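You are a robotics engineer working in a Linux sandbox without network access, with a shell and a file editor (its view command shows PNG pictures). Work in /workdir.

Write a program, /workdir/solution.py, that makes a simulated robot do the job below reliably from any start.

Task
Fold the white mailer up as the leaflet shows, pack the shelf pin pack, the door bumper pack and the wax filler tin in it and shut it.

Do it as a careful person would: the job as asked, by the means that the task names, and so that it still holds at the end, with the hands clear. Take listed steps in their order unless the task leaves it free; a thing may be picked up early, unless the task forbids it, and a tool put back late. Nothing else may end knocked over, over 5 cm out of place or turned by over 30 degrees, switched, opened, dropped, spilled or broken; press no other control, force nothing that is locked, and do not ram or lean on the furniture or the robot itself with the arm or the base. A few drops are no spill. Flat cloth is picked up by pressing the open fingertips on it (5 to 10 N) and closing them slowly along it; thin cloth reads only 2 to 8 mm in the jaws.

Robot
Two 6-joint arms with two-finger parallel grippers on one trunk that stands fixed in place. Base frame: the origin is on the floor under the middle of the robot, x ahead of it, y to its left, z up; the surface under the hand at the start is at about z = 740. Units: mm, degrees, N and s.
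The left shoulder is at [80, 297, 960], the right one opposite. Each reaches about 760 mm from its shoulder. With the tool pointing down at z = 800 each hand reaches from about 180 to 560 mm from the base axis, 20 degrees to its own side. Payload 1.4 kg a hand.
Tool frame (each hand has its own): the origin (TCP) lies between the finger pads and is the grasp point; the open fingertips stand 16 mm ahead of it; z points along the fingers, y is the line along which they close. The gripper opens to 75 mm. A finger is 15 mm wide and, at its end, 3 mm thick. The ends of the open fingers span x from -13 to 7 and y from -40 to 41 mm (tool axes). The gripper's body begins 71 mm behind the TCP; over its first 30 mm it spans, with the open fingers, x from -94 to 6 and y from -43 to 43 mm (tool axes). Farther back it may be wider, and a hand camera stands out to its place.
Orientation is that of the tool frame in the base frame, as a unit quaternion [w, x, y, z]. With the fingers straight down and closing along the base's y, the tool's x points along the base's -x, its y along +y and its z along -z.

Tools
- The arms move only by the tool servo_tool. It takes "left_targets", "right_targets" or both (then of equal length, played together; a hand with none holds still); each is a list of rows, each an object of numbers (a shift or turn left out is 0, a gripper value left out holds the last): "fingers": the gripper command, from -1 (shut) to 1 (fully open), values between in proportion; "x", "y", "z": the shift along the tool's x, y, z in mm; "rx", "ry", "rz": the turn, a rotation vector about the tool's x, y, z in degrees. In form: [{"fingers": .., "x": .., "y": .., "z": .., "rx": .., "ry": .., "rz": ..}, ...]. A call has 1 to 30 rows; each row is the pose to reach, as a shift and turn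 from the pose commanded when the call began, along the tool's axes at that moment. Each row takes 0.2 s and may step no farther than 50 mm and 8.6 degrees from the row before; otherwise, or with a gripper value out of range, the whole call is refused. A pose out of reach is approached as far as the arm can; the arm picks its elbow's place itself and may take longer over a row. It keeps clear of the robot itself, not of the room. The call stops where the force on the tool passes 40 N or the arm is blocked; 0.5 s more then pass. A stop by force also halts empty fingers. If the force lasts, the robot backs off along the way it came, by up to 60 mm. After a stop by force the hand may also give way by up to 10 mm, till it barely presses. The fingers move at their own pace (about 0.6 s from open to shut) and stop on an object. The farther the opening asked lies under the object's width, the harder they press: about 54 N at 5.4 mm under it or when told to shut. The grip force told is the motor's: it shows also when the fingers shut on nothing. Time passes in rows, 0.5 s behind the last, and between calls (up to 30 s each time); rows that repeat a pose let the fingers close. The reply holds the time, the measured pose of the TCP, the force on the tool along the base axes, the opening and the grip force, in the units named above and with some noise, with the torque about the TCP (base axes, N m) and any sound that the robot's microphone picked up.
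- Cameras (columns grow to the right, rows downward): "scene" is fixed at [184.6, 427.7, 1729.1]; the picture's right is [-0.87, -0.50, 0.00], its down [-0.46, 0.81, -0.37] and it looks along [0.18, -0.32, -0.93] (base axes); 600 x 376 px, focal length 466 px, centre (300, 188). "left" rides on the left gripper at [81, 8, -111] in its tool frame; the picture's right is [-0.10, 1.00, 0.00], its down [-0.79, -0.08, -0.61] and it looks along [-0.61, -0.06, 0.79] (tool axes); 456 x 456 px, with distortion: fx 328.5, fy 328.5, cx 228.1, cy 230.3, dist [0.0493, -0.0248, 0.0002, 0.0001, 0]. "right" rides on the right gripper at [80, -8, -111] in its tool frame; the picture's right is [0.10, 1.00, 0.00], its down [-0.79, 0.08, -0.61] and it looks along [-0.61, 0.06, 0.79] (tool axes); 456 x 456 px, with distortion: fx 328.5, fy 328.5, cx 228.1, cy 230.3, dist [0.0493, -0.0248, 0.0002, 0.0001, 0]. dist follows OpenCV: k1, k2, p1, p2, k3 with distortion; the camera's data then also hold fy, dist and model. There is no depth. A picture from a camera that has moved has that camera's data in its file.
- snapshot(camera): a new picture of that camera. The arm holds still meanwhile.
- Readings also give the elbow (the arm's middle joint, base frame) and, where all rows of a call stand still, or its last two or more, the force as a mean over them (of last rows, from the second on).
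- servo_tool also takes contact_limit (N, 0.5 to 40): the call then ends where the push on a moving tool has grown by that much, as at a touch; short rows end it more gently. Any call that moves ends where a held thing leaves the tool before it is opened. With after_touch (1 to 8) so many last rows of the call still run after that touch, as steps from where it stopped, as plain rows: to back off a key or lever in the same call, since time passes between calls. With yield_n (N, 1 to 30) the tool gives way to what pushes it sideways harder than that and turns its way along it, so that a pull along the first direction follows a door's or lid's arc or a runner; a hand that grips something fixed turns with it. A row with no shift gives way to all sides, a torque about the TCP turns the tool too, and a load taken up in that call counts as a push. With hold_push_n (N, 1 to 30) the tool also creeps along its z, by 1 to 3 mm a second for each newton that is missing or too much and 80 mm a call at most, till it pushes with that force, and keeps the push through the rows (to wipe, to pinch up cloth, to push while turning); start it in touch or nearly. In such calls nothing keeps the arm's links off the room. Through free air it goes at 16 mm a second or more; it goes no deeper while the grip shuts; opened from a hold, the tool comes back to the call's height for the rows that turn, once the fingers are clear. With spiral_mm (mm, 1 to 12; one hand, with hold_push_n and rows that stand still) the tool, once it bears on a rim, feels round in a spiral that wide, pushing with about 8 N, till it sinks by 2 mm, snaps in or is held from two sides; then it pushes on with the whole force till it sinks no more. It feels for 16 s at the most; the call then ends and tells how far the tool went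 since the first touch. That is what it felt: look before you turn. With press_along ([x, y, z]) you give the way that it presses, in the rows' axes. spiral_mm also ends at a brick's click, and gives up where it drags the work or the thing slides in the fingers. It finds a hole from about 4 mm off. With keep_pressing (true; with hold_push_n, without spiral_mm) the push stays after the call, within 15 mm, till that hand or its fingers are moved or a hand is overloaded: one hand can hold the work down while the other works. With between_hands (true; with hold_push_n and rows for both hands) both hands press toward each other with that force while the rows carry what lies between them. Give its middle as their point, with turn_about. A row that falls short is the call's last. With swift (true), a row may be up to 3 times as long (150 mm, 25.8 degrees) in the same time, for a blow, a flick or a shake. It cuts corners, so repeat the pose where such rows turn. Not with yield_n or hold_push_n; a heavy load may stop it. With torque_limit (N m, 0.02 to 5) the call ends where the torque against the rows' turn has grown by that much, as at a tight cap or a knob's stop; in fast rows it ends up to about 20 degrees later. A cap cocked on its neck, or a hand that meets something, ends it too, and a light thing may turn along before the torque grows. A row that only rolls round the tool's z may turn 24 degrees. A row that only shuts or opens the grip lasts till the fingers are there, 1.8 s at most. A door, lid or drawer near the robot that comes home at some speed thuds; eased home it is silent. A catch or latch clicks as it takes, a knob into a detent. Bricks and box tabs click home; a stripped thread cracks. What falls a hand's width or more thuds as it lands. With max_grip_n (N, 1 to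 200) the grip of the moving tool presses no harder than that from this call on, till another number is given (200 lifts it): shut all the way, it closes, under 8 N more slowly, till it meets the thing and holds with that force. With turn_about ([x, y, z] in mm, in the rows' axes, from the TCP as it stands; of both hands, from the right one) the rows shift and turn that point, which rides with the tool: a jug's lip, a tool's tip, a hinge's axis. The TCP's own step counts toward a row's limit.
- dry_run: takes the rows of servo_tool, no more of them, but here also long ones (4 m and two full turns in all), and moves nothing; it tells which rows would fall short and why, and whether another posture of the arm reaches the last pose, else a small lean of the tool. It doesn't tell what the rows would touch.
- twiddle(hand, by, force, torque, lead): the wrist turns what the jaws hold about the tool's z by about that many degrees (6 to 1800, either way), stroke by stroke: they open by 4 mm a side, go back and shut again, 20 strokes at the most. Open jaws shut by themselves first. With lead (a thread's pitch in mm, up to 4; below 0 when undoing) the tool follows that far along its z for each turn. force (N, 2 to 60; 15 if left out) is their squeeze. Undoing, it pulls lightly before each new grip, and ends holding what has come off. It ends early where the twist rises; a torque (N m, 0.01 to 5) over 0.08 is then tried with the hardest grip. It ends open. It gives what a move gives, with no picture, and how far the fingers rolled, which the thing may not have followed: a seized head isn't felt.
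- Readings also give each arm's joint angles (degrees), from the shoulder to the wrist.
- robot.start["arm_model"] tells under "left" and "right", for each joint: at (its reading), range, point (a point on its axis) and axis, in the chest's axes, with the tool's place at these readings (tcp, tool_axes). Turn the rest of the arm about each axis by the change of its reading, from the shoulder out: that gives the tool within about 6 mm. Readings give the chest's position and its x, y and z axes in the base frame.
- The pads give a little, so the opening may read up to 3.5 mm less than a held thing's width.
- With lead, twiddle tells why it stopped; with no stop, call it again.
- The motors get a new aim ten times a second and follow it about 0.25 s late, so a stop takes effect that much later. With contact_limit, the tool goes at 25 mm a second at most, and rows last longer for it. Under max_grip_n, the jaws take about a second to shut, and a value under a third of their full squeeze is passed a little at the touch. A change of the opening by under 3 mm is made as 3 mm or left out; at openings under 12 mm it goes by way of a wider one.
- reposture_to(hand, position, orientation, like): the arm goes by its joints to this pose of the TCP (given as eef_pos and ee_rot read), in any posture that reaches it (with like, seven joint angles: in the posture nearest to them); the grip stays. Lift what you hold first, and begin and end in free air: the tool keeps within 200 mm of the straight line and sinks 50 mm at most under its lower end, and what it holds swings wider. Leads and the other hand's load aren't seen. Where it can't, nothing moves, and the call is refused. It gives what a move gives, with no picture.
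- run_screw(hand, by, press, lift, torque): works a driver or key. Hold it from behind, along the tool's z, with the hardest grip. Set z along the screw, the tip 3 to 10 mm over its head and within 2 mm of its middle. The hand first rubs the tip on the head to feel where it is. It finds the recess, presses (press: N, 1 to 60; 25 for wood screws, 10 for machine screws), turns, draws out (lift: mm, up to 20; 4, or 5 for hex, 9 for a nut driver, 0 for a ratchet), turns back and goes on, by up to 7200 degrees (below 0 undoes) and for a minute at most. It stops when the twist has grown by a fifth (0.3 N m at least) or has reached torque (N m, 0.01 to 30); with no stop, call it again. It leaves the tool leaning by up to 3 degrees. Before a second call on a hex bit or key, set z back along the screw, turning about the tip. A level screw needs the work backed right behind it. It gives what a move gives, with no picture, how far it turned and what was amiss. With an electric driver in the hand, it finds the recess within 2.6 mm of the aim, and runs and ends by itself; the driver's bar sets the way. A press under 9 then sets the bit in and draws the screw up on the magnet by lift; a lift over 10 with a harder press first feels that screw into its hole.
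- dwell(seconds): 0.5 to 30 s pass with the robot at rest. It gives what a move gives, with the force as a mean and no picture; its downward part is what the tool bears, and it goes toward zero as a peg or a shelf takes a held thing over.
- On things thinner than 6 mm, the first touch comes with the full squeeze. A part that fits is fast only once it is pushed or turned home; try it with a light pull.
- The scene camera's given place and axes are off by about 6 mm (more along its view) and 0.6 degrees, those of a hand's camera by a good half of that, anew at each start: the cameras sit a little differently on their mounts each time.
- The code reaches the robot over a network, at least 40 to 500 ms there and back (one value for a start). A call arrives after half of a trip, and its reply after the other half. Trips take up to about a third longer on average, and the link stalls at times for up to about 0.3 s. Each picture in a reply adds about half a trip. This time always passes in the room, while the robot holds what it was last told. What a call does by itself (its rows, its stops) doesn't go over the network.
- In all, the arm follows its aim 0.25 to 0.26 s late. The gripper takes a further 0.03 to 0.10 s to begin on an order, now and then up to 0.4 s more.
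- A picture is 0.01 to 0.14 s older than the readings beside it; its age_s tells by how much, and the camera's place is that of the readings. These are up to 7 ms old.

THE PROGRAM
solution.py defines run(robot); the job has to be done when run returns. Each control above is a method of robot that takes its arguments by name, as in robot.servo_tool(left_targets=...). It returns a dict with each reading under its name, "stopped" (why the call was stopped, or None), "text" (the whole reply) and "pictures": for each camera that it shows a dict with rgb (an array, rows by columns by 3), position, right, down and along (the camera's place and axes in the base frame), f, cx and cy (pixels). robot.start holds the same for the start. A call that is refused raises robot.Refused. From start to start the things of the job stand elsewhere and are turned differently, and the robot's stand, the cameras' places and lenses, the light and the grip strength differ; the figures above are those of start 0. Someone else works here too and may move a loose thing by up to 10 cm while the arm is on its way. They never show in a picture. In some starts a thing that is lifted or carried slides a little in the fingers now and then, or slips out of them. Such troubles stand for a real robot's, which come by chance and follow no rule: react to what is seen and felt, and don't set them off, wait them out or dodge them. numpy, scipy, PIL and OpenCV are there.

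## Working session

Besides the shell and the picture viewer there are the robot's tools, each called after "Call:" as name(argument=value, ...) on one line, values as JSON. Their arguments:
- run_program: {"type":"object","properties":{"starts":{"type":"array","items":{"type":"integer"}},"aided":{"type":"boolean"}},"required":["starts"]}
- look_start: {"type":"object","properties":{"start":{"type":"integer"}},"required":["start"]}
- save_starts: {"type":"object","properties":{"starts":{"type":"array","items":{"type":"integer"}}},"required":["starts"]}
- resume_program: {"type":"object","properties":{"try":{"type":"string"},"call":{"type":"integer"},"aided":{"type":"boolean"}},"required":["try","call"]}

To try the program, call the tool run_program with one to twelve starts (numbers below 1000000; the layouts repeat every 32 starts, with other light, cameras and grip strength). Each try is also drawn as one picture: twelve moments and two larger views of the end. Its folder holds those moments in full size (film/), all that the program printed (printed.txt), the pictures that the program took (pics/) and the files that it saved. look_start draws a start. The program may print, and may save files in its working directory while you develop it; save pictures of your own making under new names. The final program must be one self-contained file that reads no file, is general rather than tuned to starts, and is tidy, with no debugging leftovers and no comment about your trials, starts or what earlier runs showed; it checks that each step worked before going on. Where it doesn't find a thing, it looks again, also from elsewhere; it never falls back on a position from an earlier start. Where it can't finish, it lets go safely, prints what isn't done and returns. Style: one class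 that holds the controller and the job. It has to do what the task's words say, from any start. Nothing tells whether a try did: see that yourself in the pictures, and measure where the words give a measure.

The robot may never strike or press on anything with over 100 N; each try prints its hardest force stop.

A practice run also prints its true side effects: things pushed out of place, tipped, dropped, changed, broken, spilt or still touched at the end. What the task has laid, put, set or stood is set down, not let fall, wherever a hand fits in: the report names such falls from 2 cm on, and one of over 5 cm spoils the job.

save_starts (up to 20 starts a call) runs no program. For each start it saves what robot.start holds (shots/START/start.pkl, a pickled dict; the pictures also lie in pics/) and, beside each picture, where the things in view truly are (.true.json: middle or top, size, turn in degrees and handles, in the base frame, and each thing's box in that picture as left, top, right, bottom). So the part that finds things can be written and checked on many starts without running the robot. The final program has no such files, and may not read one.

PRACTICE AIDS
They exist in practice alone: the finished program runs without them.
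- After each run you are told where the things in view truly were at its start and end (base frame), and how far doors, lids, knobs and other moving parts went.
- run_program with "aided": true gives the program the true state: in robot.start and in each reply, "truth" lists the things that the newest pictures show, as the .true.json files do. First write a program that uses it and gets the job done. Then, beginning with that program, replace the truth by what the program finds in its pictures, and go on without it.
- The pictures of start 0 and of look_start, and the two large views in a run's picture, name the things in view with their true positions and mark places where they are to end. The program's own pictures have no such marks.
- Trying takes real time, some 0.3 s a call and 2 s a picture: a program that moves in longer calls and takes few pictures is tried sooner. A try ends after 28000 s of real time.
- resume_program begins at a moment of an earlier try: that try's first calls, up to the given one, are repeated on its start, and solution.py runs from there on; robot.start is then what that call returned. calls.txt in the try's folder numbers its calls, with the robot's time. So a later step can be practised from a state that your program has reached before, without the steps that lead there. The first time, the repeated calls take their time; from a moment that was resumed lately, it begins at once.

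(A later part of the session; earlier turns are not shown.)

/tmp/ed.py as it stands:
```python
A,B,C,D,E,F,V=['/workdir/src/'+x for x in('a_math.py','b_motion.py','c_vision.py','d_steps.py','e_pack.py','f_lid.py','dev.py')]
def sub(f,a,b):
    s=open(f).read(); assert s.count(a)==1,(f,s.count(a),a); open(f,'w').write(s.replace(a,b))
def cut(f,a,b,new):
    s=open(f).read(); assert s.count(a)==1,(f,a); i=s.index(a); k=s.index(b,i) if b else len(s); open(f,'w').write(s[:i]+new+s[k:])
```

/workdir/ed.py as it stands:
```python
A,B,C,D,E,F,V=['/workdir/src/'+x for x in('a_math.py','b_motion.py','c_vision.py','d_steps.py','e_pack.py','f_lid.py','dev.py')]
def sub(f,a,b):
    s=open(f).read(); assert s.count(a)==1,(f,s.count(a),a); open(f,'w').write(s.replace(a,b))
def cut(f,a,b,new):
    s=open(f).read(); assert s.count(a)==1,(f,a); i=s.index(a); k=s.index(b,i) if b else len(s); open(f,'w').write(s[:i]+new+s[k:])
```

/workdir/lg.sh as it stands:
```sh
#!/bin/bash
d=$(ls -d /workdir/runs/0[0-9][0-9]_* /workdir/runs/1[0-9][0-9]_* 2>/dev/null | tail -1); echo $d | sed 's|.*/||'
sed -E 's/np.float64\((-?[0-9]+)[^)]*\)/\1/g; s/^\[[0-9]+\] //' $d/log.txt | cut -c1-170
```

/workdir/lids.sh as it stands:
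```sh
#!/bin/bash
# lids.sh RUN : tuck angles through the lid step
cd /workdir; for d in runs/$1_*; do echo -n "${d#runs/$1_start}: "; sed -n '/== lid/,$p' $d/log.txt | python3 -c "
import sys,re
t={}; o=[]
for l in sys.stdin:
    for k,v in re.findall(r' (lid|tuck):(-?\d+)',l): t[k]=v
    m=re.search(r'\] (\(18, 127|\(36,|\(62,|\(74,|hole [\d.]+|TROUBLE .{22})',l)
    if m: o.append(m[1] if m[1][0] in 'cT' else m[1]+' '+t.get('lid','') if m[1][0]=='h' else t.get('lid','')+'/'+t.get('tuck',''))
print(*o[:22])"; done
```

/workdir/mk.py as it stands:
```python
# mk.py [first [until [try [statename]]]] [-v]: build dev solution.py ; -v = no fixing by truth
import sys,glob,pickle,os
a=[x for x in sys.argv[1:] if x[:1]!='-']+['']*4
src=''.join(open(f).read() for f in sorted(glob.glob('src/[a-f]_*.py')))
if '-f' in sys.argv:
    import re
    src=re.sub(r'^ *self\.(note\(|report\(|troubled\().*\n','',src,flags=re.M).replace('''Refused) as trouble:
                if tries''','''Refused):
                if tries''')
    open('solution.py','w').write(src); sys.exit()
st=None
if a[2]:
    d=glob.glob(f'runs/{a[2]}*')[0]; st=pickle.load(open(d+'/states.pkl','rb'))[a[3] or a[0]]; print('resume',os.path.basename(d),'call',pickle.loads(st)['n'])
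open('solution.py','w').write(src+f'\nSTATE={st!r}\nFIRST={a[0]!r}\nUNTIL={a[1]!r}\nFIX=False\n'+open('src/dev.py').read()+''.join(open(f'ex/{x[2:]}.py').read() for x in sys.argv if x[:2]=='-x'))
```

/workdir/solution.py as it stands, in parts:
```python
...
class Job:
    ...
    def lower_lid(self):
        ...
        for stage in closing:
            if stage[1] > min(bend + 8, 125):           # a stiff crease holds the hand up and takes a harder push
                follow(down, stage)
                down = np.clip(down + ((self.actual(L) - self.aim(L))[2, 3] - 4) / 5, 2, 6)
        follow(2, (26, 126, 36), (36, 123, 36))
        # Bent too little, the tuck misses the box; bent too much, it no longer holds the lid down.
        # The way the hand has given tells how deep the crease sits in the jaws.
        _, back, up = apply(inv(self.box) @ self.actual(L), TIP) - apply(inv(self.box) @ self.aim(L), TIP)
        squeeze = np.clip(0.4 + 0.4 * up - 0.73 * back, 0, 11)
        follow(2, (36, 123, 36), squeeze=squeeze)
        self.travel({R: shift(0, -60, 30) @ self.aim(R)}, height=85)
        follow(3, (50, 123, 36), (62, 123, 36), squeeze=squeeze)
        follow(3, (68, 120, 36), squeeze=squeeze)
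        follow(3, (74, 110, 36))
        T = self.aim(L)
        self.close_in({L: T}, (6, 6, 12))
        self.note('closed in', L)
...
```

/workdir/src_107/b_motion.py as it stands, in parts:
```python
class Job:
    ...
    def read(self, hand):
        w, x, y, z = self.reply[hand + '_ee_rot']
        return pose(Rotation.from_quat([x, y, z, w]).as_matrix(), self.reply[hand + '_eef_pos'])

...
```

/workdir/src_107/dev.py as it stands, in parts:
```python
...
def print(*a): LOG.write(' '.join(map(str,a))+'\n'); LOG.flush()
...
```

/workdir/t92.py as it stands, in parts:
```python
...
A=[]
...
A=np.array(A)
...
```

```bash
cd /workdir && sed -n '/== lid/,$p' runs/107_start255/log.txt | sed -E 's/np.float64\((-?[0-9]+)[^)]*\)/\1/g' | cut -c1-150 | head -70; ./lids.sh 107; cat t92.py | head -60
```

```text
== lid [561] t=1021
[568] (10, 51, -25, 14) l [4 30 220] e[4 1 10] F[1 2 1] g45.2/0 lid:5 tuck:49
[569] (12, 72, -12, 15) l [2 21 200] e[2 -2 6] F[1 3 2] g56.2/0 back:91 lid:9 tuck:65
[570] (12, 90, 0, 15) l [2 19 189] e[2 -5 8] F[2 2 4] g59.3/0 tuck:77
[571] (13, 105, 11, 12) l [2 16 173] e[2 -8 2] F[0 -1 4] g53.2/0 tuck:94
[572] (15, 118, 23, 6) l [2 21 170] e[2 -2 10] F[0 -2 4] g42.2/1 tuck:97
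[573] (18, 127, 35) l [3 21 162] e[3 1 12] F[0 -4 3] g33.4/2 lid:14 tuck:103
[573] crease 135 
[574] (36, 135, 36) l [3 -6 144] e[3 -5 12] F[0 1 4] g29.6/3 lid:32 tuck:109
[577] (62, 135, 36) l [6 -33 103] e[6 -9 4] F[-1 -1 6] g29.3/2 B(379,30,-92,0) lid:61 tuck:103
[578] (74, 110, 36) l [3 -44 80] e[3 -8 1] F[0 -1 2] g43.3/1 B(383,29,-93,0) front:90 lid:72 tuck:73
[580] closed in l [-3 -38 75] e[-1 -13 -5] F[0 -2 1] g43.3/0 B(388,32,-94,0) lid:76 tuck:71
[581] released l [-4 -40 86] e[-2 -3 1] F[-1 -2 0] g58.5/0 lid:72 tuck:62
[582] down l [-5 -45 71] e[-3 -4 2] F[0 0 3] g58.5/0 lid:85 tuck:60
[585] pressed l [-6 -45 65] e[-5 -5 -4] F[-1 -2 13] g58.1/0 front:91 lid:87 tuck:41
  [589] TROUBLE the lid does not stay shut @ shut_lid:1909 step_lid:1929
[592] then l [-1 -42 148] e[0 -1 9] F[1 0 -1] g58.5/0 lid:55 tuck:49
[592] then r [142 -31 96] e[4 -2 -3] F[-1 0 -1] g0.0/4
[607] look recover 0.45 e[-34.3   9.1   1. ] lid=0(+0~20)? tuck=58(+0~20)? 
[607] look recover 0.88 e[-2.4  2.7  0.8] lid=56(+0~2)? tuck=58(+0~20)? 
[607] look recover 0.88 e[-2.4  2.7  0.8] lid=56(+0~2)? tuck=58(+0~20)? 
[607] look recover 0.88 e[-2.4  2.6  0.8] lid=56(+0~2)? tuck=58(+0~20)? 
[610] look recover 0.81 e[-2.4  0.3  0.5] lid=56(+1~2) tuck=50(+0~2) 
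[612] look recover 0.81 e[-2.5  0.4  0.5] 
[624] look pin 0.75 e[1.2 2.3 0.3] lid=58(+3~2) 
[628] pinned r [83 -56 67] e[0 -2 -2] F[1 0 10] g0.0/31
[633] look open_lid 0.77 e[-3.4  3.1  0.3]  front:91
[634] opened l [14 98 207] e[0 -6 -6] F[-2 -5 -2] g74.9/0 back:88 lid:-13 tuck:56
[638] look open_lid 0.79 e[0.8 3.6 0. ] lid=11(+1~2) tuck=55(-1~2)  back:90 lid:10
[645] (10, 63, -18, 14) l [2 9 199] e[2 0 3] F[0 3 1] g50.9/0 lid:16 tuck:60
[646] (12, 72, -12, 15) l [1 1 185] e[1 -5 -3] F[1 1 2] g54.0/0 lid:19 tuck:71
[647] (12, 90, 0, 15) l [1 0 167] e[1 -10 -9] F[0 0 2] g57.0/0 lid:22 tuck:87
[648] (13, 105, 11, 12) l [0 0 156] e[0 -11 -9] F[0 0 3] g54.3/0 tuck:98
[649] (15, 118, 23, 6) l [0 1 151] e[0 -10 -3] F[0 -3 2] g42.2/1 lid:25 tuck:104
[650] (18, 127, 35) l [1 1 148] e[1 -9 4] F[1 -3 3] g35.0/1 lid:30
[650] crease 133 
[651] (36, 133, 36) l [1 -18 129] e[1 -14 -1] F[0 1 3] g30.4/3 lid:45 tuck:106
[654] (62, 133, 36) l [3 -31 102] e[3 -7 4] F[-1 -1 5] g30.4/2 B(398,29,-94,0) li:101 lid:62 tuck:100
[655] (74, 110, 36) l [-1 -46 72] e[-1 -10 -6] F[-1 0 1] g43.3/0 B(403,29,-94,0) lid:77 tuck:66
[657] closed in l [-2 -39 75] e[-6 -15 -13] F[0 -2 2] g42.9/0 B(409,28,-94,0)
[658] released l [-2 -39 86] e[-7 -4 -6] F[0 -2 1] g58.5/0 lid:73 tuck:63
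[659] down l [-3 -44 71] e[-7 -5 -6] F[0 0 3] g58.1/0 lid:85
[662] pressed l [-4 -44 66] e[-9 -5 -11] F[-1 -2 13] g58.1/0 front:91 lid:87 tuck:40
  [666] TROUBLE the lid does not stay shut @ shut_lid:1909 step_lid:1929
[669] then l [3 -37 148] e[-2 2 2] F[0 -1 -1] g58.1/0 lid:55 tuck:50
[669] then r [145 -55 96] e[2 -5 -3] F[-1 -1 -1] g0.0/31
[684] look recover 0.40 e[-34.1   6.3   0.1] lid=0(+0~20)? tuck=58(+0~20)?  back:91
[684] look recover 0.40 e[-34.1   6.3   0.1] lid=25(+0~20)? tuck=58(+0~20)? 
[684] look recover 0.83 e[-3.3  3.3  0.1] lid=56(+0~2)? tuck=58(+0~20)? 
[684] look recover 0.83 e[-3.3  3.3  0.1] lid=56(+0~2)? tuck=58(+0~20)? 
[687] look recover 0.78 e[-3.3  0.9 -0. ] lid=56(+1~2) tuck=50(-0~2) 
[689] look recover 0.79 e[-3.3  0.9 -0. ] 
[701] look pin 0.74 e[ 0.3  3.8 -0.2] 
[705] pinned r [81 -55 66] e[-2 -1 -3] F[0 -1 10] g0.0/31
[710] look open_lid 0.74 e[-3.8  3.9 -0.3] 
[711] opened l [15 99 208] e[1 -4 -4] F[-1 -2 0] g74.9/0 front:91 back:88 lid:-13 tuck:56
[715] look open_lid 0.81 e[0.8 3.8 0.2] lid=11(+1~2) tuck=56(-1~2)  back:90 lid:10 tuck:58
[722] (10, 64, -17, 14) l [3 9 203] e[3 0 8] F[1 2 1] g52.1/0 lid:15
[723] (12, 72, -12, 15) l [1 1 188] e[1 -5 0] F[1 2 0] g55.9/0 lid:20 tuck:68
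[724] (12, 90, 0, 15) l [0 0 172] e[0 -8 -3] F[0 0 2] g58.9/0 lid:21 tuck:82
[725] (13, 105, 11, 12) l [0 0 162] e[0 -10 -3] F[0 0 3] g52.1/0 tuck:94
[726] (15, 118, 23, 6) l [0 1 154] e[0 -9 0] F[0 -3 1] g41.4/1 lid:24 tuck:102
[727] (18, 127, 35) l [1 1 151] e[1 -8 7] F[-1 -5 2] g31.5/2 lid:29
[727] crease 136 
[728] (36, 136, 36) l [2 -21 131] e[2 -18 0] F[-1 -1 2] g30.0/1 lid:45
[731] (62, 136, 36) l [1 -38 94] e[1 -15 -4] F[1 0 1] g28.1/0 B(422,26,-96,0) lid:69 tuck:79
[732] (74, 110, 36) l [0 -45 75] e[0 -9 -3] F[-1 -2 1] g42.6/1 lid:75 tuck:69
[734] closed in l [-3 -38 74] e[-5 -15 -12] F[-1 -3 1] g42.6/0 B(428,26,-97,0) tuck:68
[735] released l [-2 -37 89] e[-5 -2 -2] F[-1 -2 1] g56.6/0 lid:71 tuck:63
[736] down l [-3 -42 72] e[-6 -2 -4] F[0 2 1] g56.2/0 lid:84
1026: 10/123 26/129 59/125 75/105 hole 1.8 91
1032: 9/123 26/127 57/124 76/101 hole 1.7 91
1033: 9/121 24/125 56/122 75/106 hole 1.9 91
245: 13/112 29/116 61/112 72/102 hole 1.3 91
254: 11/115 29/115 64/110 77/100 hole 1.8 91
255: 14/103 32/109 61/103 72/73 TROUBLE the lid does not stay  30/104 45/106 62/100 77/66 TROUBLE the lid does not stay  29/102 45/102 69/79 75/69 TROUBLE the lid does not stay  31/106 44/115 67/110 77/100 hole 1.3 91
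256: 13/111 30/115 59/111 69/103 hole 1.9 91
257: 11/119 30/121 64/115 77/100 hole 1.8 91
259: 14/109 30/116 61/111 72/102 hole 1.8 91
265: 11/123 27/123 58/118 75/102 hole 1.8 91
269: 13/114 31/115 62/109 75/101 hole 1.3 91
281: 11/119 28/123 60/118 75/102 hole 1.3 91
import glob,re,sys,numpy as np
np.set_printoptions(precision=2,suppress=True,linewidth=160)
A=[]
for d in sorted(glob.glob('runs/*_start*')):
    if int(d[5:8])<93 or not glob.glob(d+'/log.txt'): continue
    t={'lid':0,'tuck':0}; cur={}
    for l in open(d+'/log.txt'):
        for k,v in re.findall(r' (lid|tuck):(-?\d+)',l): t[k]=int(v)
        l=l.replace('np.float64','')
        m=re.match(r'\[(\d+)\] \((\d+), \(?([\d.]+)\)?, (\d+)\) l \[(.*?)\] e\[(.*?)\] F\[(.*?)\] g([\d.]+)/(\d+)',l)
        if m:
            e=list(map(int,m[6].split())); cur[int(m[2])]=(float(m[3]),e[1],e[2],float(m[8]),t['lid'],t['tuck'])
            if int(m[2])==62 and 36 in cur: A.append((int(d[5:8]),int(d[14:]),*cur[36],*cur[62])); cur={}
A=np.array(A)
def fit(X,y,name):
    X=np.array(X).T; c=np.linalg.lstsq(X,y,rcond=None)[0]; e=X@c-y; print(name,len(y),c,'rms',e.std().round(1),'range',e.min().round(),e.max().round()); return e
o=np.ones(len(A)); n,ey,ez,g,lid,tk=A[:,2:8].T
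e=fit([o,ey,ez],tk-n,'36: act-nom ~ 1,ey,ez')
fit([o,n-125,ey,ez],tk,'36: act ~ 1,nom,ey,ez'); fit([o,g-33,ey,ez],tk,'36: act ~ 1,g,ey,ez')
ok=A[:,13]>95
fit([x[ok] for x in (o,ey,ez,A[:,8]-n)],(A[:,13]-tk)[ok],'62-36 ~ 1,ey,ez,dnom')
for r,x in zip(A,e):
    if r[0]==107 or abs(x)>5: print(int(r[0]),int(r[1]),r[2:8],r[9:].round(),f'res {x:.0f}')
```

```bash
cd /workdir; cat ex/lidt.py; cat src/b_motion.py
```

```text
def _settle(s,hand,old=Job.settle):
    old(s,hand); Dev.k=getattr(Dev,'k',0)+(hand==L)
    if hand==L and Dev.k==2:
        s.trim[L]+=s.solve(L,shift(z=9)@s.aim(L))-s.q[L]; print('INJ trim',s.trim[L])
Dev.settle=_settle
class Job:
    def __init__(self, robot):
        self.robot = robot
        self.reply = robot.start
        self.bracket = {h: inv(self.read(h)) @ self.given(robot.start['pictures'][h]) for h in SIGN}
        self.error = {'scene': np.zeros(6), L: np.zeros(18), R: np.zeros(18)}   # of camera, joints and shoulder
        self.stand = {h: self.footing(h) for h in SIGN}
        self.sent = {h: self.read(h) for h in SIGN}       # the pose that the robot was last told
        self.q = {h: self.joints(h) for h in SIGN}        # the joint angles last aimed at
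        self.way = {h: np.zeros(6) for h in SIGN}         # the way that each joint last went
        self.trim = {h: np.zeros(6) for h in SIGN}
        self.force = {h: np.zeros(3) for h in SIGN}       # what each hand is to press with ...
        self.contact = {h: TIP for h in SIGN}             # ... at this point of the tool
        self.gap = {h: 75.0 for h in SIGN}
        self.told = dict.fromkeys(SIGN)                   # the opening that the robot was last told
        self.heard = ''
        self.bench = (385, 170, -90)                      # where both hands reach the mailer best
        self.box = flat(*self.bench)
        self.angle = dict.fromkeys(PANELS, 0.0)
        self.doubt = {}                                   # how far off the angle of each bent flap may be
        self.things = {}                                  # name: (x, y, yaw) of what is still to be packed
        self.bumps = []                                   # outlines of places where a finger could not get down
        self.load = None                                  # the thing in the right hand and the pose that took it
        self.near = self.far = self.left = self.right = 0     # how far the table is known to be free

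    # ---------------------------------------------------------------- arms

    def read(self, hand):
        w, x, y, z = self.reply[hand + '_ee_rot']
        return pose(Rotation.from_quat([x, y, z, w]).as_matrix(), self.reply[hand + '_eef_pos'])

    def joints(self, hand, read=None):
        """The joint angles behind the play in the gears, for a pose as the motors tell it."""
        q = inverse(hand, self.read(hand) if read is None else read)[0]
        return q - BACKLASH * np.clip(2 * (inverse(hand, self.sent[hand])[0] - q) / STICTION, -1, 1)

    def footing(self, hand):
        """Where the arm truly stands. Its errors are counted about the tool's home, as they cancel there."""
        told, bent = (forward(hand, HOME + offset)[:3, 3] for offset in (0, self.error[hand][6:12]))
        return shift(*told) @ awry(self.error[hand][12:]) @ ry(-0.65) @ shift(*-bent)

    def limbs(self, hand, q):
        """True frames of the joints and of the tool."""
        return self.stand[hand] @ links(hand, HOME + GEARING * (q - HOME) + self.error[hand][6:12])

    def place(self, hand, q):
        return self.limbs(hand, q)[-1]

    def reach(self, hand, T):
        """Joint angles that truly give a tool pose, and how much room is left to any limit of the arm."""
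        q, room = inverse(hand, inv(self.stand[hand]) @ T)
        q = HOME + (q - HOME - self.error[hand][6:12]) / GEARING
        return q, min(room, (q - LIMITS[:, 0]).min(), (LIMITS[:, 1] - q).min())

    def actual(self, hand):
        return self.place(hand, self.joints(hand))

    def aim(self, hand):
        return self.place(hand, self.q[hand])

    def opening(self, hand):
        return self.reply[hand + '_finger_gap']

    def solve(self, hand, T):
        """Joint angles for a tool pose. At the edge of the reach the tool leans a little about its fingertips."""
        tip = apply(T, TIP)
        pivot = shift(*tip) @ rz(heading(tip[:2] - (60, 300 * SIGN[hand])))
        for lean in sorted(range(-14, 15), key=abs):
            q, room = self.reach(hand, pivot @ ry(lean) @ inv(pivot) @ T)
            if room >= 1:
                return q
        raise Trouble(f'the {hand} hand cannot reach {tip.round()}')

    def choose(self, hand, options, poses, room=6, over=0):
        """The first option whose poses the hand reaches with room to spare and with its body
        that much over the table, else the roomiest."""
        return max(options, key=lambda option: min(
            room, *(min(self.reach(hand, T)[1], headroom(T) - over) for T in poses(*option))))

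    def play(self, paths, gaps=None, forces=None, **options):
        """Runs paths of joint angles. The aims lead the soft joints by their friction
        and by what it takes to press with the wanted force."""
        aims, fingers = {}, {}
        for hand, path in paths.items():
            before = self.force[hand]
            after = np.array((forces or {}).get(hand, before), float)
            aims[hand] = [inverse(hand, self.sent[hand])[0]]
            for i, q in enumerate(path):
                last = self.force[hand]
                self.force[hand] = before + (after - before) * min(1, (i + 1) / np.clip(len(path) - 1, 1, 3))
                self.way[hand] = np.clip(self.way[hand] + (q - self.q[hand]) / 0.2, -1, 1)
                self.q[hand] = q
                J = jacobian(hand, q, self.contact[hand])
                give = np.degrees(np.r_[self.force[hand] @ J[:, :3], min(last, self.force[hand], key=norm) @ J[:, 3:]] / STIFFNESS)
                aim = q + STICTION * self.way[hand] + self.trim[hand] + give
                for _ in range(20 if norm(give) else 0):  # the robot takes no aim in its bench or far from the tool
                    far = norm((forward(hand, aim) - forward(hand, q))[:3, 3]) > 128
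                    if not far and clearance({hand: aim}) > 4:
                        break
                    aim -= give / 20 * np.repeat([far, 1], 3)
                aims[hand].append(np.clip(aim, LIMITS[:, 0] + 1, LIMITS[:, 1] - 1))
            wanted = (gaps or {}).get(hand)
            fingers[hand] = np.broadcast_to(self.gap[hand] if wanted is None else wanted, len(path))
            self.gap[hand] = fingers[hand][-1]
        self.stream([{h: (forward(h, aims[h][i + 1]), fingers[h][i]) for h in paths}
                     for i in range(len(path))], options)

    def stream(self, rows, options):
        """Sends rows of {hand: (pose, opening)} in as many calls as it takes. A stop makes both
        hands forget their aims; after a harmless one they take them up again."""
        idle, repeated = {h: (self.sent[h], self.gap[h]) for h in SIGN if h not in rows[0]}, False
        for _ in range(40):
            fine, before = [], self.sent
            for row in rows:
                steps = [inv(before[h]) @ T for h, (T, _) in row.items()]
                n = int(max(max(norm(D[:3, 3]) / 45, norm(turn_of(D)) / 8.2) for D in steps)) + 1
                fine += [{h: (blend(before[h], T, (i + 1) / n), gap) for h, (T, gap) in row.items()} for i in range(n)]
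                before = {h: T for h, (T, _) in row.items()}
            targets = {}
            for row in fine[:30]:
                for hand, (T, gap) in row.items():
                    D = inv(self.sent[hand]) @ T
                    values = dict(zip(('x', 'y', 'z', 'rx', 'ry', 'rz'), map(float, [*D[:3, 3], *turn_of(D)])))
                    if hand not in idle and (gap != self.told[hand] or 'max_grip_n' in options):
                        values['fingers'], self.told[hand] = float(np.clip(gap / 37.5 - 1, -1, 1)), gap
                    targets.setdefault(hand + '_targets', []).append(values)
            self.reply = self.robot.servo_tool(**targets, **options)
            self.heard += self.reply.get('heard', '')
            stopped = self.reply['stopped']
            short = [hand for hand in SIGN if any(hand in key and 'out of reach' in key for key in self.reply)]
            done = min(30, len(fine))
            self.sent.update({hand: T for hand, (T, _) in fine[done - 1].items()})
            lost = list(SIGN) if stopped else short
            self.sent.update({hand: self.read(hand) for hand in lost})
            self.told.update(dict.fromkeys(lost))
            for hand in short:
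                self.anchor(hand)
            astray = [h for h in short if repeated or norm((self.actual(h) - self.aim(h))[:3, 3]) > 25]
            if astray or (stopped and 'left the tool' not in stopped):
                for hand in lost:
                    self.q[hand], self.force[hand] = self.joints(hand), np.zeros(3)
                raise Trouble(f'the {astray[0]} arm cannot take a pose' if astray else stopped)
            rows = fine[done:]
            if short:                                     # the hand has got there, and only its aim is lost
                rows, repeated = fine[-1:] * 3, True
            elif stopped:
                found = re.search(r'row (\d+)', stopped)
                rows = fine[min(int(found[1]) if found else done, len(fine) - 1):]
            if stopped:
                rows = [{**idle, **row} for row in rows]
                options = {key: value for key, value in options.items() if key != 'max_grip_n'}
            if not rows:
                return
        raise Trouble('a move does not come to its end')

    def anchor(self, hand):
        """Sets the robot's aim to where the hand is, as there is no telling it after a row that fell short."""
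        with suppress(self.robot.Refused):
            self.reply = self.robot.reposture_to(hand=hand, position=self.reply[hand + '_eef_pos'],
                                                 orientation=self.reply[hand + '_ee_rot'],
                                                 like=self.reply[hand + '_joint angles'])

    def move_both(self, goals, gaps=None, forces=None, step=30, swing=6, by_joints=False, wait=0, **options):
        """Leads each hand through its list of poses; an opening may be given for each pose."""
        gaps = gaps or {}
        paths, fingers = {h: [] for h in goals}, {h: [] for h in goals}
        at, opening = {h: self.aim(h) for h in goals}, dict(self.gap)
        for k in range(len(next(iter(goals.values())))):
            def between(h, t):
                if by_joints:
                    return self.place(h, (1 - t) * self.reach(h, at[h])[0] + t * self.solve(h, goals[h][k]))
                return blend(at[h], goals[h][k], t)

            parts = [inv(between(h, i / 4)) @ between(h, (i + 1) / 4) for h in goals for i in range(4)]
            n = int(4 * max(max(norm(D[:3, 3]) / step, norm(turn_of(D)) / swing) for D in parts) - 1e-3) + 1
            for h in goals:
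                paths[h] += [self.solve(h, between(h, (i + 1) / n)) for i in range(n)]
                if np.ndim(gaps.get(h)):
                    fingers[h] += list(np.linspace(opening[h], gaps[h][k], n + 1)[1:])
                    opening[h] = gaps[h][k]
                else:
                    fingers[h] += [self.gap[h] if gaps.get(h) is None else gaps[h]] * n
                at[h] = goals[h][k]
        self.play({h: p + p[-1:] * wait for h, p in paths.items()},
                  {h: f + f[-1:] * wait for h, f in fingers.items()}, forces, **options)

    def move(self, hand, poses, gap=None, force=None, **options):
        self.move_both({hand: poses if isinstance(poses, list) else [poses]}, {hand: gap},
                       None if force is None else {hand: force}, **options)

    def press(self, hand, down, rows=4):
        self.play({hand: [self.q[hand]] * rows}, forces={hand: (0, 0, -down)})

    def fingers(self, hand, gap, rows=2, **options):
        self.play({hand: [self.q[hand]] * rows}, {hand: gap}, **options)

    def dwell(self, seconds):
        """A crease that is held for a while keeps more of its bend."""
        self.reply = self.robot.dwell(seconds=seconds)
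        self.heard += self.reply.get('heard', '')

    def grip(self, hand, newtons):
        """Shuts the fingers where they are and tells the opening."""
        self.fingers(hand, 0, rows=4, max_grip_n=newtons)
        return self.opening(hand)

    def settle(self, hand):
        """Works off what is left of the hand's error in free air."""
        for _ in range(2):
            if norm(apply(self.actual(hand), TIP) - apply(self.aim(hand), TIP)) < 1.2:
                return
            error = self.q[hand] - self.joints(hand)
            slack = inverse(hand, self.sent[hand])[0] - self.joints(hand)
            self.way[hand] = np.where(abs(error) > 0.08, np.sign(error), np.clip(slack / STICTION, -1, 1))
            self.trim[hand] += np.where(error * slack > 0, np.clip(slack - STICTION * self.way[hand], -1, 1)
                                        * (abs(slack) > STICTION), 0)
            self.play({hand: [self.q[hand]]})

    def relax(self, hand):
        """Aims the hand at where it is, so that it no longer strains at what it touches."""
        self.q[hand], self.way[hand], self.trim[hand] = self.joints(hand), np.zeros(6), np.zeros(6)
        self.play({hand: [self.q[hand]] * 2}, forces={hand: (0, 0, 0)})

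    def close_in(self, goals, most):
        """Moves the aims on by what the loaded fingertips fall short of their goals."""
        for _ in range(2):
            lag = {h: apply(T, TIP) - apply(self.actual(h), TIP) for h, T in goals.items()}
            self.move_both({h: [shift(*np.clip(lag[h], -np.array(most), most)) @ self.aim(h)] for h in goals}, step=8, wait=1)

    def raised(self, T, height):
        return shift(z=max(0, TABLE + height - apply(T, TIP)[2])) @ T

    def travel(self, goals, gaps=None, height=100, **options):
        """Takes hands up to a height, across and down to their goals; round by their own
        sides where the direct way is too narrow."""
        for hand in goals:
            self.trim[hand], self.contact[hand] = np.zeros(6), TIP
        if any(norm(self.force[h]) or apply(self.aim(h), TIP)[2] < TABLE + height - 5 for h in goals):
            self.move_both({h: [self.raised(self.aim(h), height)] for h in goals}, forces={h: (0, 0, 0) for h in goals})
        stops = {h: [self.raised(T, height), T] for h, T in goals.items()}
        over = {h: self.solve(h, stops[h][0]) for h in goals}
        room = [clearance({**self.q, **{h: (1 - t) * self.q[h] + t * over[h] for h in goals}}) for t in np.linspace(0, 1, 15)]
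        if min(room) < min(room[0], room[-1], 8) - 3 or any(self.parked(h) for h in goals):
            stops = {h: [self.aside(h)] + stops[h] for h in goals}
        self.move_both(stops, gaps, step=42, swing=8, by_joints=True, wait=2, **options)

    def aside(self, hand):
        return shift(270, 400 * SIGN[hand], TABLE + 200) @ tool(180)

    def nook(self, hand):
        """Where a hand waits: swung out so far that the arm hides nothing from the scene camera."""
        shoulder = shift(60, 300 * SIGN[hand])
        return shoulder @ rz({L: 70, R: -30}[hand]) @ inv(shoulder) @ self.aside(hand)

    def parked(self, hand):
        return norm((self.aim(hand) - self.nook(hand))[:3, 3]) < 20

    def park(self, *hands, height=100):
        hands = [hand for hand in hands if not self.parked(hand)]
        if hands:
            self.travel({h: self.aside(h) for h in hands}, height=height)
            self.move_both({h: [self.nook(h)] for h in hands}, step=42, swing=8, by_joints=True)

    # ---------------------------------------------------------------- the mailer's geometry

    def hinge(self, name, angle=None, box=None):
        """Frame of a panel's crease."""
        parent, frame, _ = PANELS[name]
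        if parent is None:
            return (self.box if box is None else box) @ frame
        return self.panel(parent, angle, box) @ frame

    def panel(self, name, angle=None, box=None):
        return self.hinge(name, angle, box) @ ry(-(angle or self.angle)[name])

    def touches(self, hand, postures, margin):
        """Whether an arm comes that near to a raised flap in any of these postures."""
        balls = [spheres(hand, self.limbs(hand, q)) for q in postures]
        middles, radii = np.vstack([p for p, _ in balls]), np.hstack([r + margin for _, r in balls])
        for name, (_, _, outline) in PANELS.items():
            frame = self.panel(name)
            p = apply(inv(frame), middles)
            beyond = np.maximum(0, np.maximum(np.min(outline, 0) - p[:, :2], p[:, :2] - np.max(outline, 0)))
            if frame[2, 2] < 0.99 and (np.hypot(norm(beyond), p[:, 2]) < radii).any():
                return True
        return False

    def across(self, H, x, z, tilt, along=0, lean=0, aside=0):
        """Tool pose that closes across the crease H. The point `aside` from the middle of the
        fingertips toward the crease's parent lies at (x, z), and `along` farther from the robot
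        than the crease's origin. The body tilts over the parent and leans toward the robot."""
        away = np.sign(H[0, 1] - H[1, 1] / 3)
        return H @ shift(x, along * away, z) @ ry(-tilt) @ shift(aside) @ tool(-90 * away, lean, -90 * away)
```

```bash
cd /workdir && python3 mk.py lid '' 107_start255 -xlidt && tail -5 solution.py
```

```text
resume 107_start255 call 561
def _settle(s,hand,old=Job.settle):
    old(s,hand); Dev.k=getattr(Dev,'k',0)+(hand==L)
    if hand==L and Dev.k==2:
        s.trim[L]+=s.solve(L,shift(z=9)@s.aim(L))-s.q[L]; print('INJ trim',s.trim[L])
Dev.settle=_settle
```

Call:
resume_program(try="107_start255", call=561, aided=true)

```text
start 255: the program ran to its end; ended at 1211 s after 113 calls; force stops 0; side effects: none; picture: runs/109_start255/film.png
truly, at the start (base frame, mm): white mailer middle [365.0, 203.0, 741.0], turned -77.0 degrees; shelf pin pack middle [431.0, -122.0, 749.0], turned 3.0 degrees; white mailer inside top [369.0, 204.0, 743.0], turned -77.0 degrees; door bumper pack middle [585.0, -14.0, 748.0], turned -33.0 degrees; wax filler tin middle [311.0, -108.0, 749.0], turned -83.0 degrees; white mailer front wall middle [274.0, 182.0, 741.0], turned to 0.0 degrees (shut 90.0, open 0.0); white mailer right outer wall middle [393.0, 80.0, 741.0], turned to 0.0 degrees (shut 90.0, open 0.0); white mailer back wall middle [457.0, 224.0, 741.0], turned to -0.0 degrees (shut 90.0, open 0.0); white mailer right front ear middle [301.0, 68.0, 741.0], turned to -0.0 degrees (shut 90.0, open 0.0); white mailer left outer wall middle [337.0, 326.0, 741.0], turned to 0.0 degrees (shut 90.0, open 0.0); white mailer right wall top middle [401.0, 45.0, 741.0], turned to 0.0 degrees (shut 90.0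, open 0.0); black liner middle [450.0, -185.0, 747.0], turned 0.0 degrees; white mailer left front ear middle [249.0, 297.0, 741.0], turned to -0.0 degrees (shut 90.0, open 0.0); white mailer right back ear middle [482.0, 109.0, 741.0], turned to 0.0 degrees (shut 90.0, open 0.0); white mailer right inner wall middle [409.0, 11.0, 741.0], turned to 0.0 degrees (shut 90.0, open 0.0); white mailer left back ear middle [430.0, 338.0, 741.0], turned to 0.0 degrees (shut 90.0, open 0.0)
truly, at the end (base frame, mm): spin cap middle [320.0, -461.0, 755.0], turned 0.0 degrees; spin cap middle [320.0, -395.0, 755.0], turned 0.0 degrees; blue square tile middle [335.0, -300.0, 745.0], turned -90.0 degrees; teal oblong tile middle [345.0, -685.0, 745.0], turned 0.0 degrees; yellow square tile middle [413.0, -300.0, 745.0], turned -90.0 degrees; white oblong tile middle [345.0, -763.0, 745.0], turned 0.0 degrees; setting board middle [505.0, -495.0, 766.0], turned -90.0 degrees; yellow square tile middle [491.0, -300.0, 745.0], turned -90.0 degrees; black liner middle [450.0, -230.0, 747.0], turned 0.0 degrees
truly, parts that move: white mailer front wall turns from 90 (shut) to 0 (open) degrees: 0 at the start, 0 to 89.5 on the way, 89.2 at the end; white mailer right outer wall turns from 90 (shut) to 0 (open) degrees: 0 at the start, 0 to 89.9 on the way, 89.7 at the end; white mailer back wall turns from 90 (shut) to 0 (open) degrees: -0 at the start, -0 to 91.2 on the way, 91.1 at the end; white mailer right front ear turns from 90 (shut) to 0 (open) degrees: -0 at the start, -0 to 89.6 on the way, 89.6 at the end; white mailer left outer wall turns from 90 (shut) to 0 (open) degrees: 0 at the start, 0 to 89.7 on the way, 89.7 at the end; white mailer right wall top turns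 from 90 (shut) to 0 (open) degrees: 0 at the start, 0 to 79 on the way, 79 at the end; white mailer left front ear turns from 90 (shut) to 0 (open) degrees: -0 at the start, -0 to -0 on the way, -0 at the end; white mailer right back ear turns from 90 (shut) to 0 (open) degrees: 0 at the start, 0 to 89.6 on the way, 89.6 at the end
```

```bash
cd /workdir; ./lg.sh | head -70
```

```text
109_start255
== lid [563] t=1021
INJ trim [-0.1 -1.5 -1.5  0.8 -0.1  0.2]
(10, 51, -26, 14) squeeze 0.0 l [3 29 224] e[3 0 15] F[1 4 2] g45.2/0 B(372,31,-93,0)
(12, 72, -12, 15) squeeze 0.0 l [-1 20 201] e[-1 -3 7] F[0 3 1] g55.1/0
(12, 90, 0, 15) squeeze 0.0 l [-2 21 188] e[-2 -3 7] F[1 2 1] g58.1/0 tuck:44
(13, 105, 11, 12) squeeze 0.0 l [0 28 182] e[0 3 12] F[0 1 3] g52.4/0 tuck:49
(15, 118, 23, 6) squeeze 0.0 l [0 35 178] e[0 12 18] F[-1 -2 6] g41.4/1 lid:4 tuck:47
(18, 127, 35) squeeze 0.0 l [0 49 182] e[0 29 31] F[-2 -1 10] g33.4/0 lid:-2 tuck:33
  [575] TROUBLE the lid does not follow the hand @ follow:1849 lower_lid:1864 shut_lid:1892 step_lid:1931
then l [0 49 182] e[0 29 31] F[-2 -1 10] g33.4/0
then r [79 -30 66] e[1 2 -3] F[-1 0 9] g0.0/4
look recover 0.77 e[1.2 2.2 0.3] lid=1(+0~2)? tuck=40(+0~2)?  B(367,21,-93,0) lid:-0 tuck:38
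look recover 0.75 lid=1(+1~2) tuck=40(+1~20) 
look recover 0.76 tuck=40(+1~20) 
look recover 0.85 tuck=33(-6~2) 
look pin 0.61 e[1.3 2.5 0.1] tuck=33(-6~2) 
pinned r [80 -32 66] e[0 2 -3] F[0 -1 8] g0.0/20
look step_tuck 0.69 e[-0.6  3.6  0.2] 
gripped l [3 37 212] e[3 1 -4] F[-1 -1 0] g2.3/34 tuck:37
over l [3 51 188] e[3 -3 -4] F[0 -1 4] g2.3/34 back:87 lid:-7 tuck:84
look step_tuck 0.58 tuck=42(-1~2)  back:90 lid:1 tuck:43
(10, 50, -26, 14) squeeze 0.0 l [2 30 214] e[2 2 4] F[1 4 2] g45.2/0 back:91 lid:6 tuck:51
(12, 72, -12, 15) squeeze 0.0 l [2 21 195] e[2 -2 0] F[2 2 2] g55.9/0 lid:10 tuck:69
(12, 90, 0, 15) squeeze 0.0 l [2 19 183] e[2 -5 2] F[0 2 2] g58.9/0 tuck:81
(13, 105, 11, 12) squeeze 0.0 l [2 18 172] e[2 -6 1] F[0 0 4] g52.1/0 tuck:95
(15, 118, 23, 6) squeeze 0.0 l [2 22 167] e[2 -1 7] F[-1 -2 3] g41.8/1 tuck:102
(18, 127, 35) squeeze 0.0 l [2 22 160] e[2 2 9] F[-1 -5 4] g33.4/2 lid:13 tuck:109
(36, 123, 36) squeeze 0.0 l [3 -6 141] e[3 -1 8] F[1 1 4] g34.6/2 lid:31
  [649] !! stopped in row 1 (left hand): the held thing left the tool; the comman 
(36, 123, 36) squeeze 4.2 l [3 -5 142] e[3 0 8] F[0 2 5] g30.4/3 tuck:113
(62, 123, 36) squeeze 4.2 l [3 -36 100] e[3 -9 2] F[3 1 1] g30.4/4 lid:61 tuck:108
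(68, 120, 36) squeeze 4.2 l [-1 -40 82] e[-1 -9 -6] F[0 0 3] g34.6/1 B(369,23,-93,0) lid:71 tuck:102
(74, 110, 36) squeeze 0.0 l [-3 -43 73] e[-3 -7 -5] F[0 1 3] g42.6/0 lid:75 tuck:101
closed in l [-3 -41 74] e[-12 -14 -15] F[0 0 0] g42.6/0
released l [0 -48 85] e[-9 -9 -9] F[0 0 0] g56.2/0
down l [1 -48 74] e[-8 -6 -5] F[-1 -1 3] g56.2/0 lid:82 tuck:96
pressed l [-3 -51 60] e[-12 -8 -19] F[1 0 8] g56.2/0 lid:91 tuck:88
look shut_lid 0.80 
look lid_gap 0.73 e[-0.3  5.7  0.8] 
hole 1.3 r [147 -38 148] e[-2 -1 -2] F[1 0 0] g0.0/20
== end [674] t=1211
```

```bash
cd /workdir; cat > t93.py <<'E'
exec(open('t92.py').read().split("def fit")[0])
n,ey,ez,g,lid,tk=A[:,2:8].T
base=tk-0.64*(n-123)
o=np.argsort(base)
for i in o: print(int(A[i,0]),int(A[i,1]),f'n{n[i]:.0f} ey{ey[i]:.0f} ez{ez[i]:.0f} g{g[i]:.0f} lid{lid[i]:.0f} tk{tk[i]:.0f} base{base[i]:.0f} sq{np.clip(.4+.4*ez[i]-.73*ey[i],0,11):.1f}  ->62: {A[i,13]:.0f}')
E
python3 t93.py; grep -n "def note" -A28 src/dev.py | head -60
```

```text
107 255 n136 ey-18 ez0 g30 lid45 tk102 base94 sq11.0  ->62: 79
107 255 n133 ey-14 ez-1 g30 lid45 tk106 base99 sq10.2  ->62: 100
106 269 n123 ey-13 ez-2 g36 lid45 tk100 base100 sq9.1  ->62: 92
107 255 n135 ey-5 ez12 g30 lid32 tk109 base101 sq8.9  ->62: 103
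107 255 n136 ey-15 ez-1 g29 lid44 tk115 base107 sq10.9  ->62: 110
93 245 n132 ey-8 ez4 g30 lid42 tk113 base107 sq7.8  ->62: 110
93 245 n132 ey0 ez14 g31 lid29 tk113 base107 sq6.0  ->62: 103
106 269 n123 ey-3 ez8 g35 lid32 tk109 base109 sq5.8  ->62: 101
107 259 n132 ey-2 ez11 g30 lid30 tk116 base110 sq6.3  ->62: 111
107 256 n129 ey1 ez11 g32 lid30 tk115 base111 sq4.1  ->62: 111
107 245 n131 ey0 ez12 g32 lid29 tk116 base111 sq5.2  ->62: 112
106 255 n123 ey2 ez11 g35 lid28 tk112 base112 sq3.3  ->62: 102
107 269 n127 ey0 ez10 g32 lid31 tk115 base112 sq4.4  ->62: 109
107 254 n127 ey0 ez11 g33 lid29 tk115 base113 sq4.8  ->62: 110
106 277 n123 ey2 ez12 g35 lid27 tk114 base114 sq3.7  ->62: 110
106 254 n123 ey0 ez8 g36 lid30 tk114 base114 sq3.6  ->62: 105
106 256 n123 ey4 ez7 g35 lid29 tk116 base116 sq0.3  ->62: 113
106 253 n123 ey3 ez8 g36 lid29 tk117 base117 sq1.4  ->62: 120
98 245 n132 ey10 ez17 g30 lid23 tk123 base117 sq0.0  ->62: 124
93 250 n132 ey3 ez11 g30 lid27 tk124 base118 sq2.6  ->62: 116
93 242 n132 ey5 ez11 g30 lid27 tk124 base118 sq1.2  ->62: 120
107 257 n126 ey1 ez10 g34 lid30 tk121 base119 sq3.7  ->62: 115
93 247 n132 ey8 ez15 g30 lid24 tk126 base120 sq0.6  ->62: 122
93 241 n132 ey6 ez18 g30 lid22 tk126 base120 sq3.2  ->62: 130
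93 244 n132 ey6 ez11 g30 lid26 tk127 base121 sq0.4  ->62: 124
106 282 n123 ey5 ez8 g36 lid26 tk122 base122 sq0.0  ->62: 117
107 281 n125 ey5 ez10 g34 lid28 tk123 base122 sq0.8  ->62: 118
93 252 n132 ey9 ez17 g30 lid22 tk128 base122 sq0.6  ->62: 124
103 1031 n132 ey8 ez10 g31 lid25 tk128 base122 sq0.0  ->62: 124
107 265 n123 ey5 ez10 g36 lid27 tk123 base123 sq0.8  ->62: 118
106 264 n123 ey8 ez9 g37 lid24 tk124 base124 sq0.0  ->62: 124
97 245 n132 ey7 ez8 g30 lid27 tk130 base124 sq0.0  ->62: 125
93 251 n132 ey10 ez11 g32 lid24 tk131 base125 sq0.0  ->62: 128
93 240 n132 ey8 ez10 g30 lid26 tk131 base125 sq0.0  ->62: 125
107 1033 n122 ey9 ez10 g36 lid24 tk125 base125 sq0.0  ->62: 122
107 1032 n125 ey4 ez9 g34 lid26 tk127 base126 sq1.1  ->62: 124
106 263 n123 ey6 ez9 g35 lid26 tk126 base126 sq0.0  ->62: 121
106 265 n123 ey6 ez10 g35 lid26 tk126 base126 sq0.0  ->62: 122
107 1026 n125 ey6 ez8 g34 lid26 tk129 base128 sq0.0  ->62: 125
106 281 n123 ey9 ez8 g34 lid25 tk128 base128 sq0.0  ->62: 125
106 258 n123 ey10 ez10 g36 lid23 tk128 base128 sq0.0  ->62: 124
93 248 n132 ey11 ez9 g32 lid22 tk134 base128 sq0.0  ->62: 129
105 1032 n123 ey11 ez6 g36 lid24 tk130 base130 sq0.0  ->62: 126
104 1032 n126 ey7 ez5 g33 lid27 tk132 base130 sq0.0  ->62: 129
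103 1026 n132 ey12 ez10 g30 lid24 tk137 base131 sq0.0  ->62: 135
93 243 n132 ey10 ez5 g30 lid23 tk138 base132 sq0.0  ->62: 132
103 1032 n132 ey13 ez8 g31 lid21 tk139 base133 sq0.0  ->62: 134
30:    def note(s,tag,hand=None):
31-        p=s.robot; ch={k:v for k,v in p.truth.items() if k in PANELS and abs(v-s.seen.get(k,0))>(0.5 if k in('back','front') else 1.4)}; s.seen.update(ch); o=''
32-        if p.B and norm(np.subtract(p.B,s.seen.get('B',0)))>1.9: s.seen['B']=p.B; o=f' B{tuple(round(v) for v in p.B)}'.replace(', ',',')
33-        if hand:
34-            Bi=inv(s.box); t=apply(Bi@s.actual(hand),TIP); e=t-apply(Bi@s.aim(hand),TIP); I=lambda v:'['+' '.join(map(str,v.round().astype(int)))+']'
35-            o=f'{hand[0]} {I(t)} e{I(e)} F{I(Bi[:3,:3]@s.reply[hand+"_force"])} g{s.opening(hand)}/{s.reply[hand+"_grip_force"]:.0f}'+o
36-        print(f'[{p.n}] {tag}',o,*[f'{short(k)}:{v:.0f}' for k,v in ch.items()])
37-    def report(s):
38-        if s.robot.B: print('   items',*[f"{k[:4]} {apply(inv(flat(*s.robot.B[:3])),t['centre']).round()} {wrap(t['yaw']-s.robot.B[2]):.0f} t{t['tilt']}" for k,t in s.robot.truth.items() if k in SIZES])
39-    def troubled(s,t):
40-        print(f'  [{s.robot.n}] TROUBLE',str(t)[:110],'@',' '.join(f'{f.name}:{f.lineno}' for f in traceback.extract_tb(t.__traceback__)[::-1] if f.name not in('stream','play','move','move_both','attempt','<listcomp>')))
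41-        for c in ('scene',L,R): s.shoot(c)
42-        s.note('then',L); s.note('then',R)
43-    def keepit(s,**k): pickle.dump(k,REC); REC.flush()
44-    def develop(s,cam,p):
45-        shot=Job.develop(s,cam,p); r=s.robot; shot.id=(r.n,cam)
46-        s.keepit(kind='shot',id=shot.id,cam=cam,p={**p,'rgb':cv2.imencode('.jpg',np.asarray(p['rgb']),[1,97,0x7,0x111111])[1]},reply={k:v for k,v in s.reply.items() if k not in('pictures','truth','text')},
47-            sent=dict(s.sent),truth=dict(r.truth),B=r.B,box=s.box,angle=dict(s.angle),bracket=s.bracket,error=s.error)
48-        return shot
49-    def study(s,shots,doubt):
50-        p=s.robot; before=dict(s.doubt); fresh={k:v for k,v in p.truth.items() if k in PANELS and p.age.get(k,-9)>=p.n-len(shots)}; box0=s.box
51-        who=[f.name for f in traceback.extract_stack()[::-1] if f.name not in('study','look','measure','approach')][0]
52-        s.keepit(kind='study',ids=[x.id for x in shots],box=s.box,angle=dict(s.angle),doubt=before,arg=doubt,truth=fresh,B=p.B,error=s.error,bias=s.bias,who=who)
53-        t0=time.process_time(); o=''
54-        try: share=Job.study(s,shots,doubt); o+=f'{share:.2f}'
55-        except Trouble:
56-            if not (FIX and p.B): raise
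57-            o+='LOST'
58-        if p.B:
```

```bash
cd /workdir && python3 - <<'E'
from ed import *
sub(F,"squeeze = np.clip(0.4 + 0.4 * up - 0.73 * back, 0, 11)","squeeze = np.clip(0.6 + 0.6 * up - 1.1 * back, 0, 13)")
E
python3 mk.py -f && cp solution.py final_110.py && rm -rf src_110 && cp -r src src_110 && python3 -c "import ast;ast.parse(open('solution.py').read())" && wc -l solution.py && grep -n "note(\|report(\|troubled(\|truth\|open(" solution.py | head
```

```text
2004 solution.py
```

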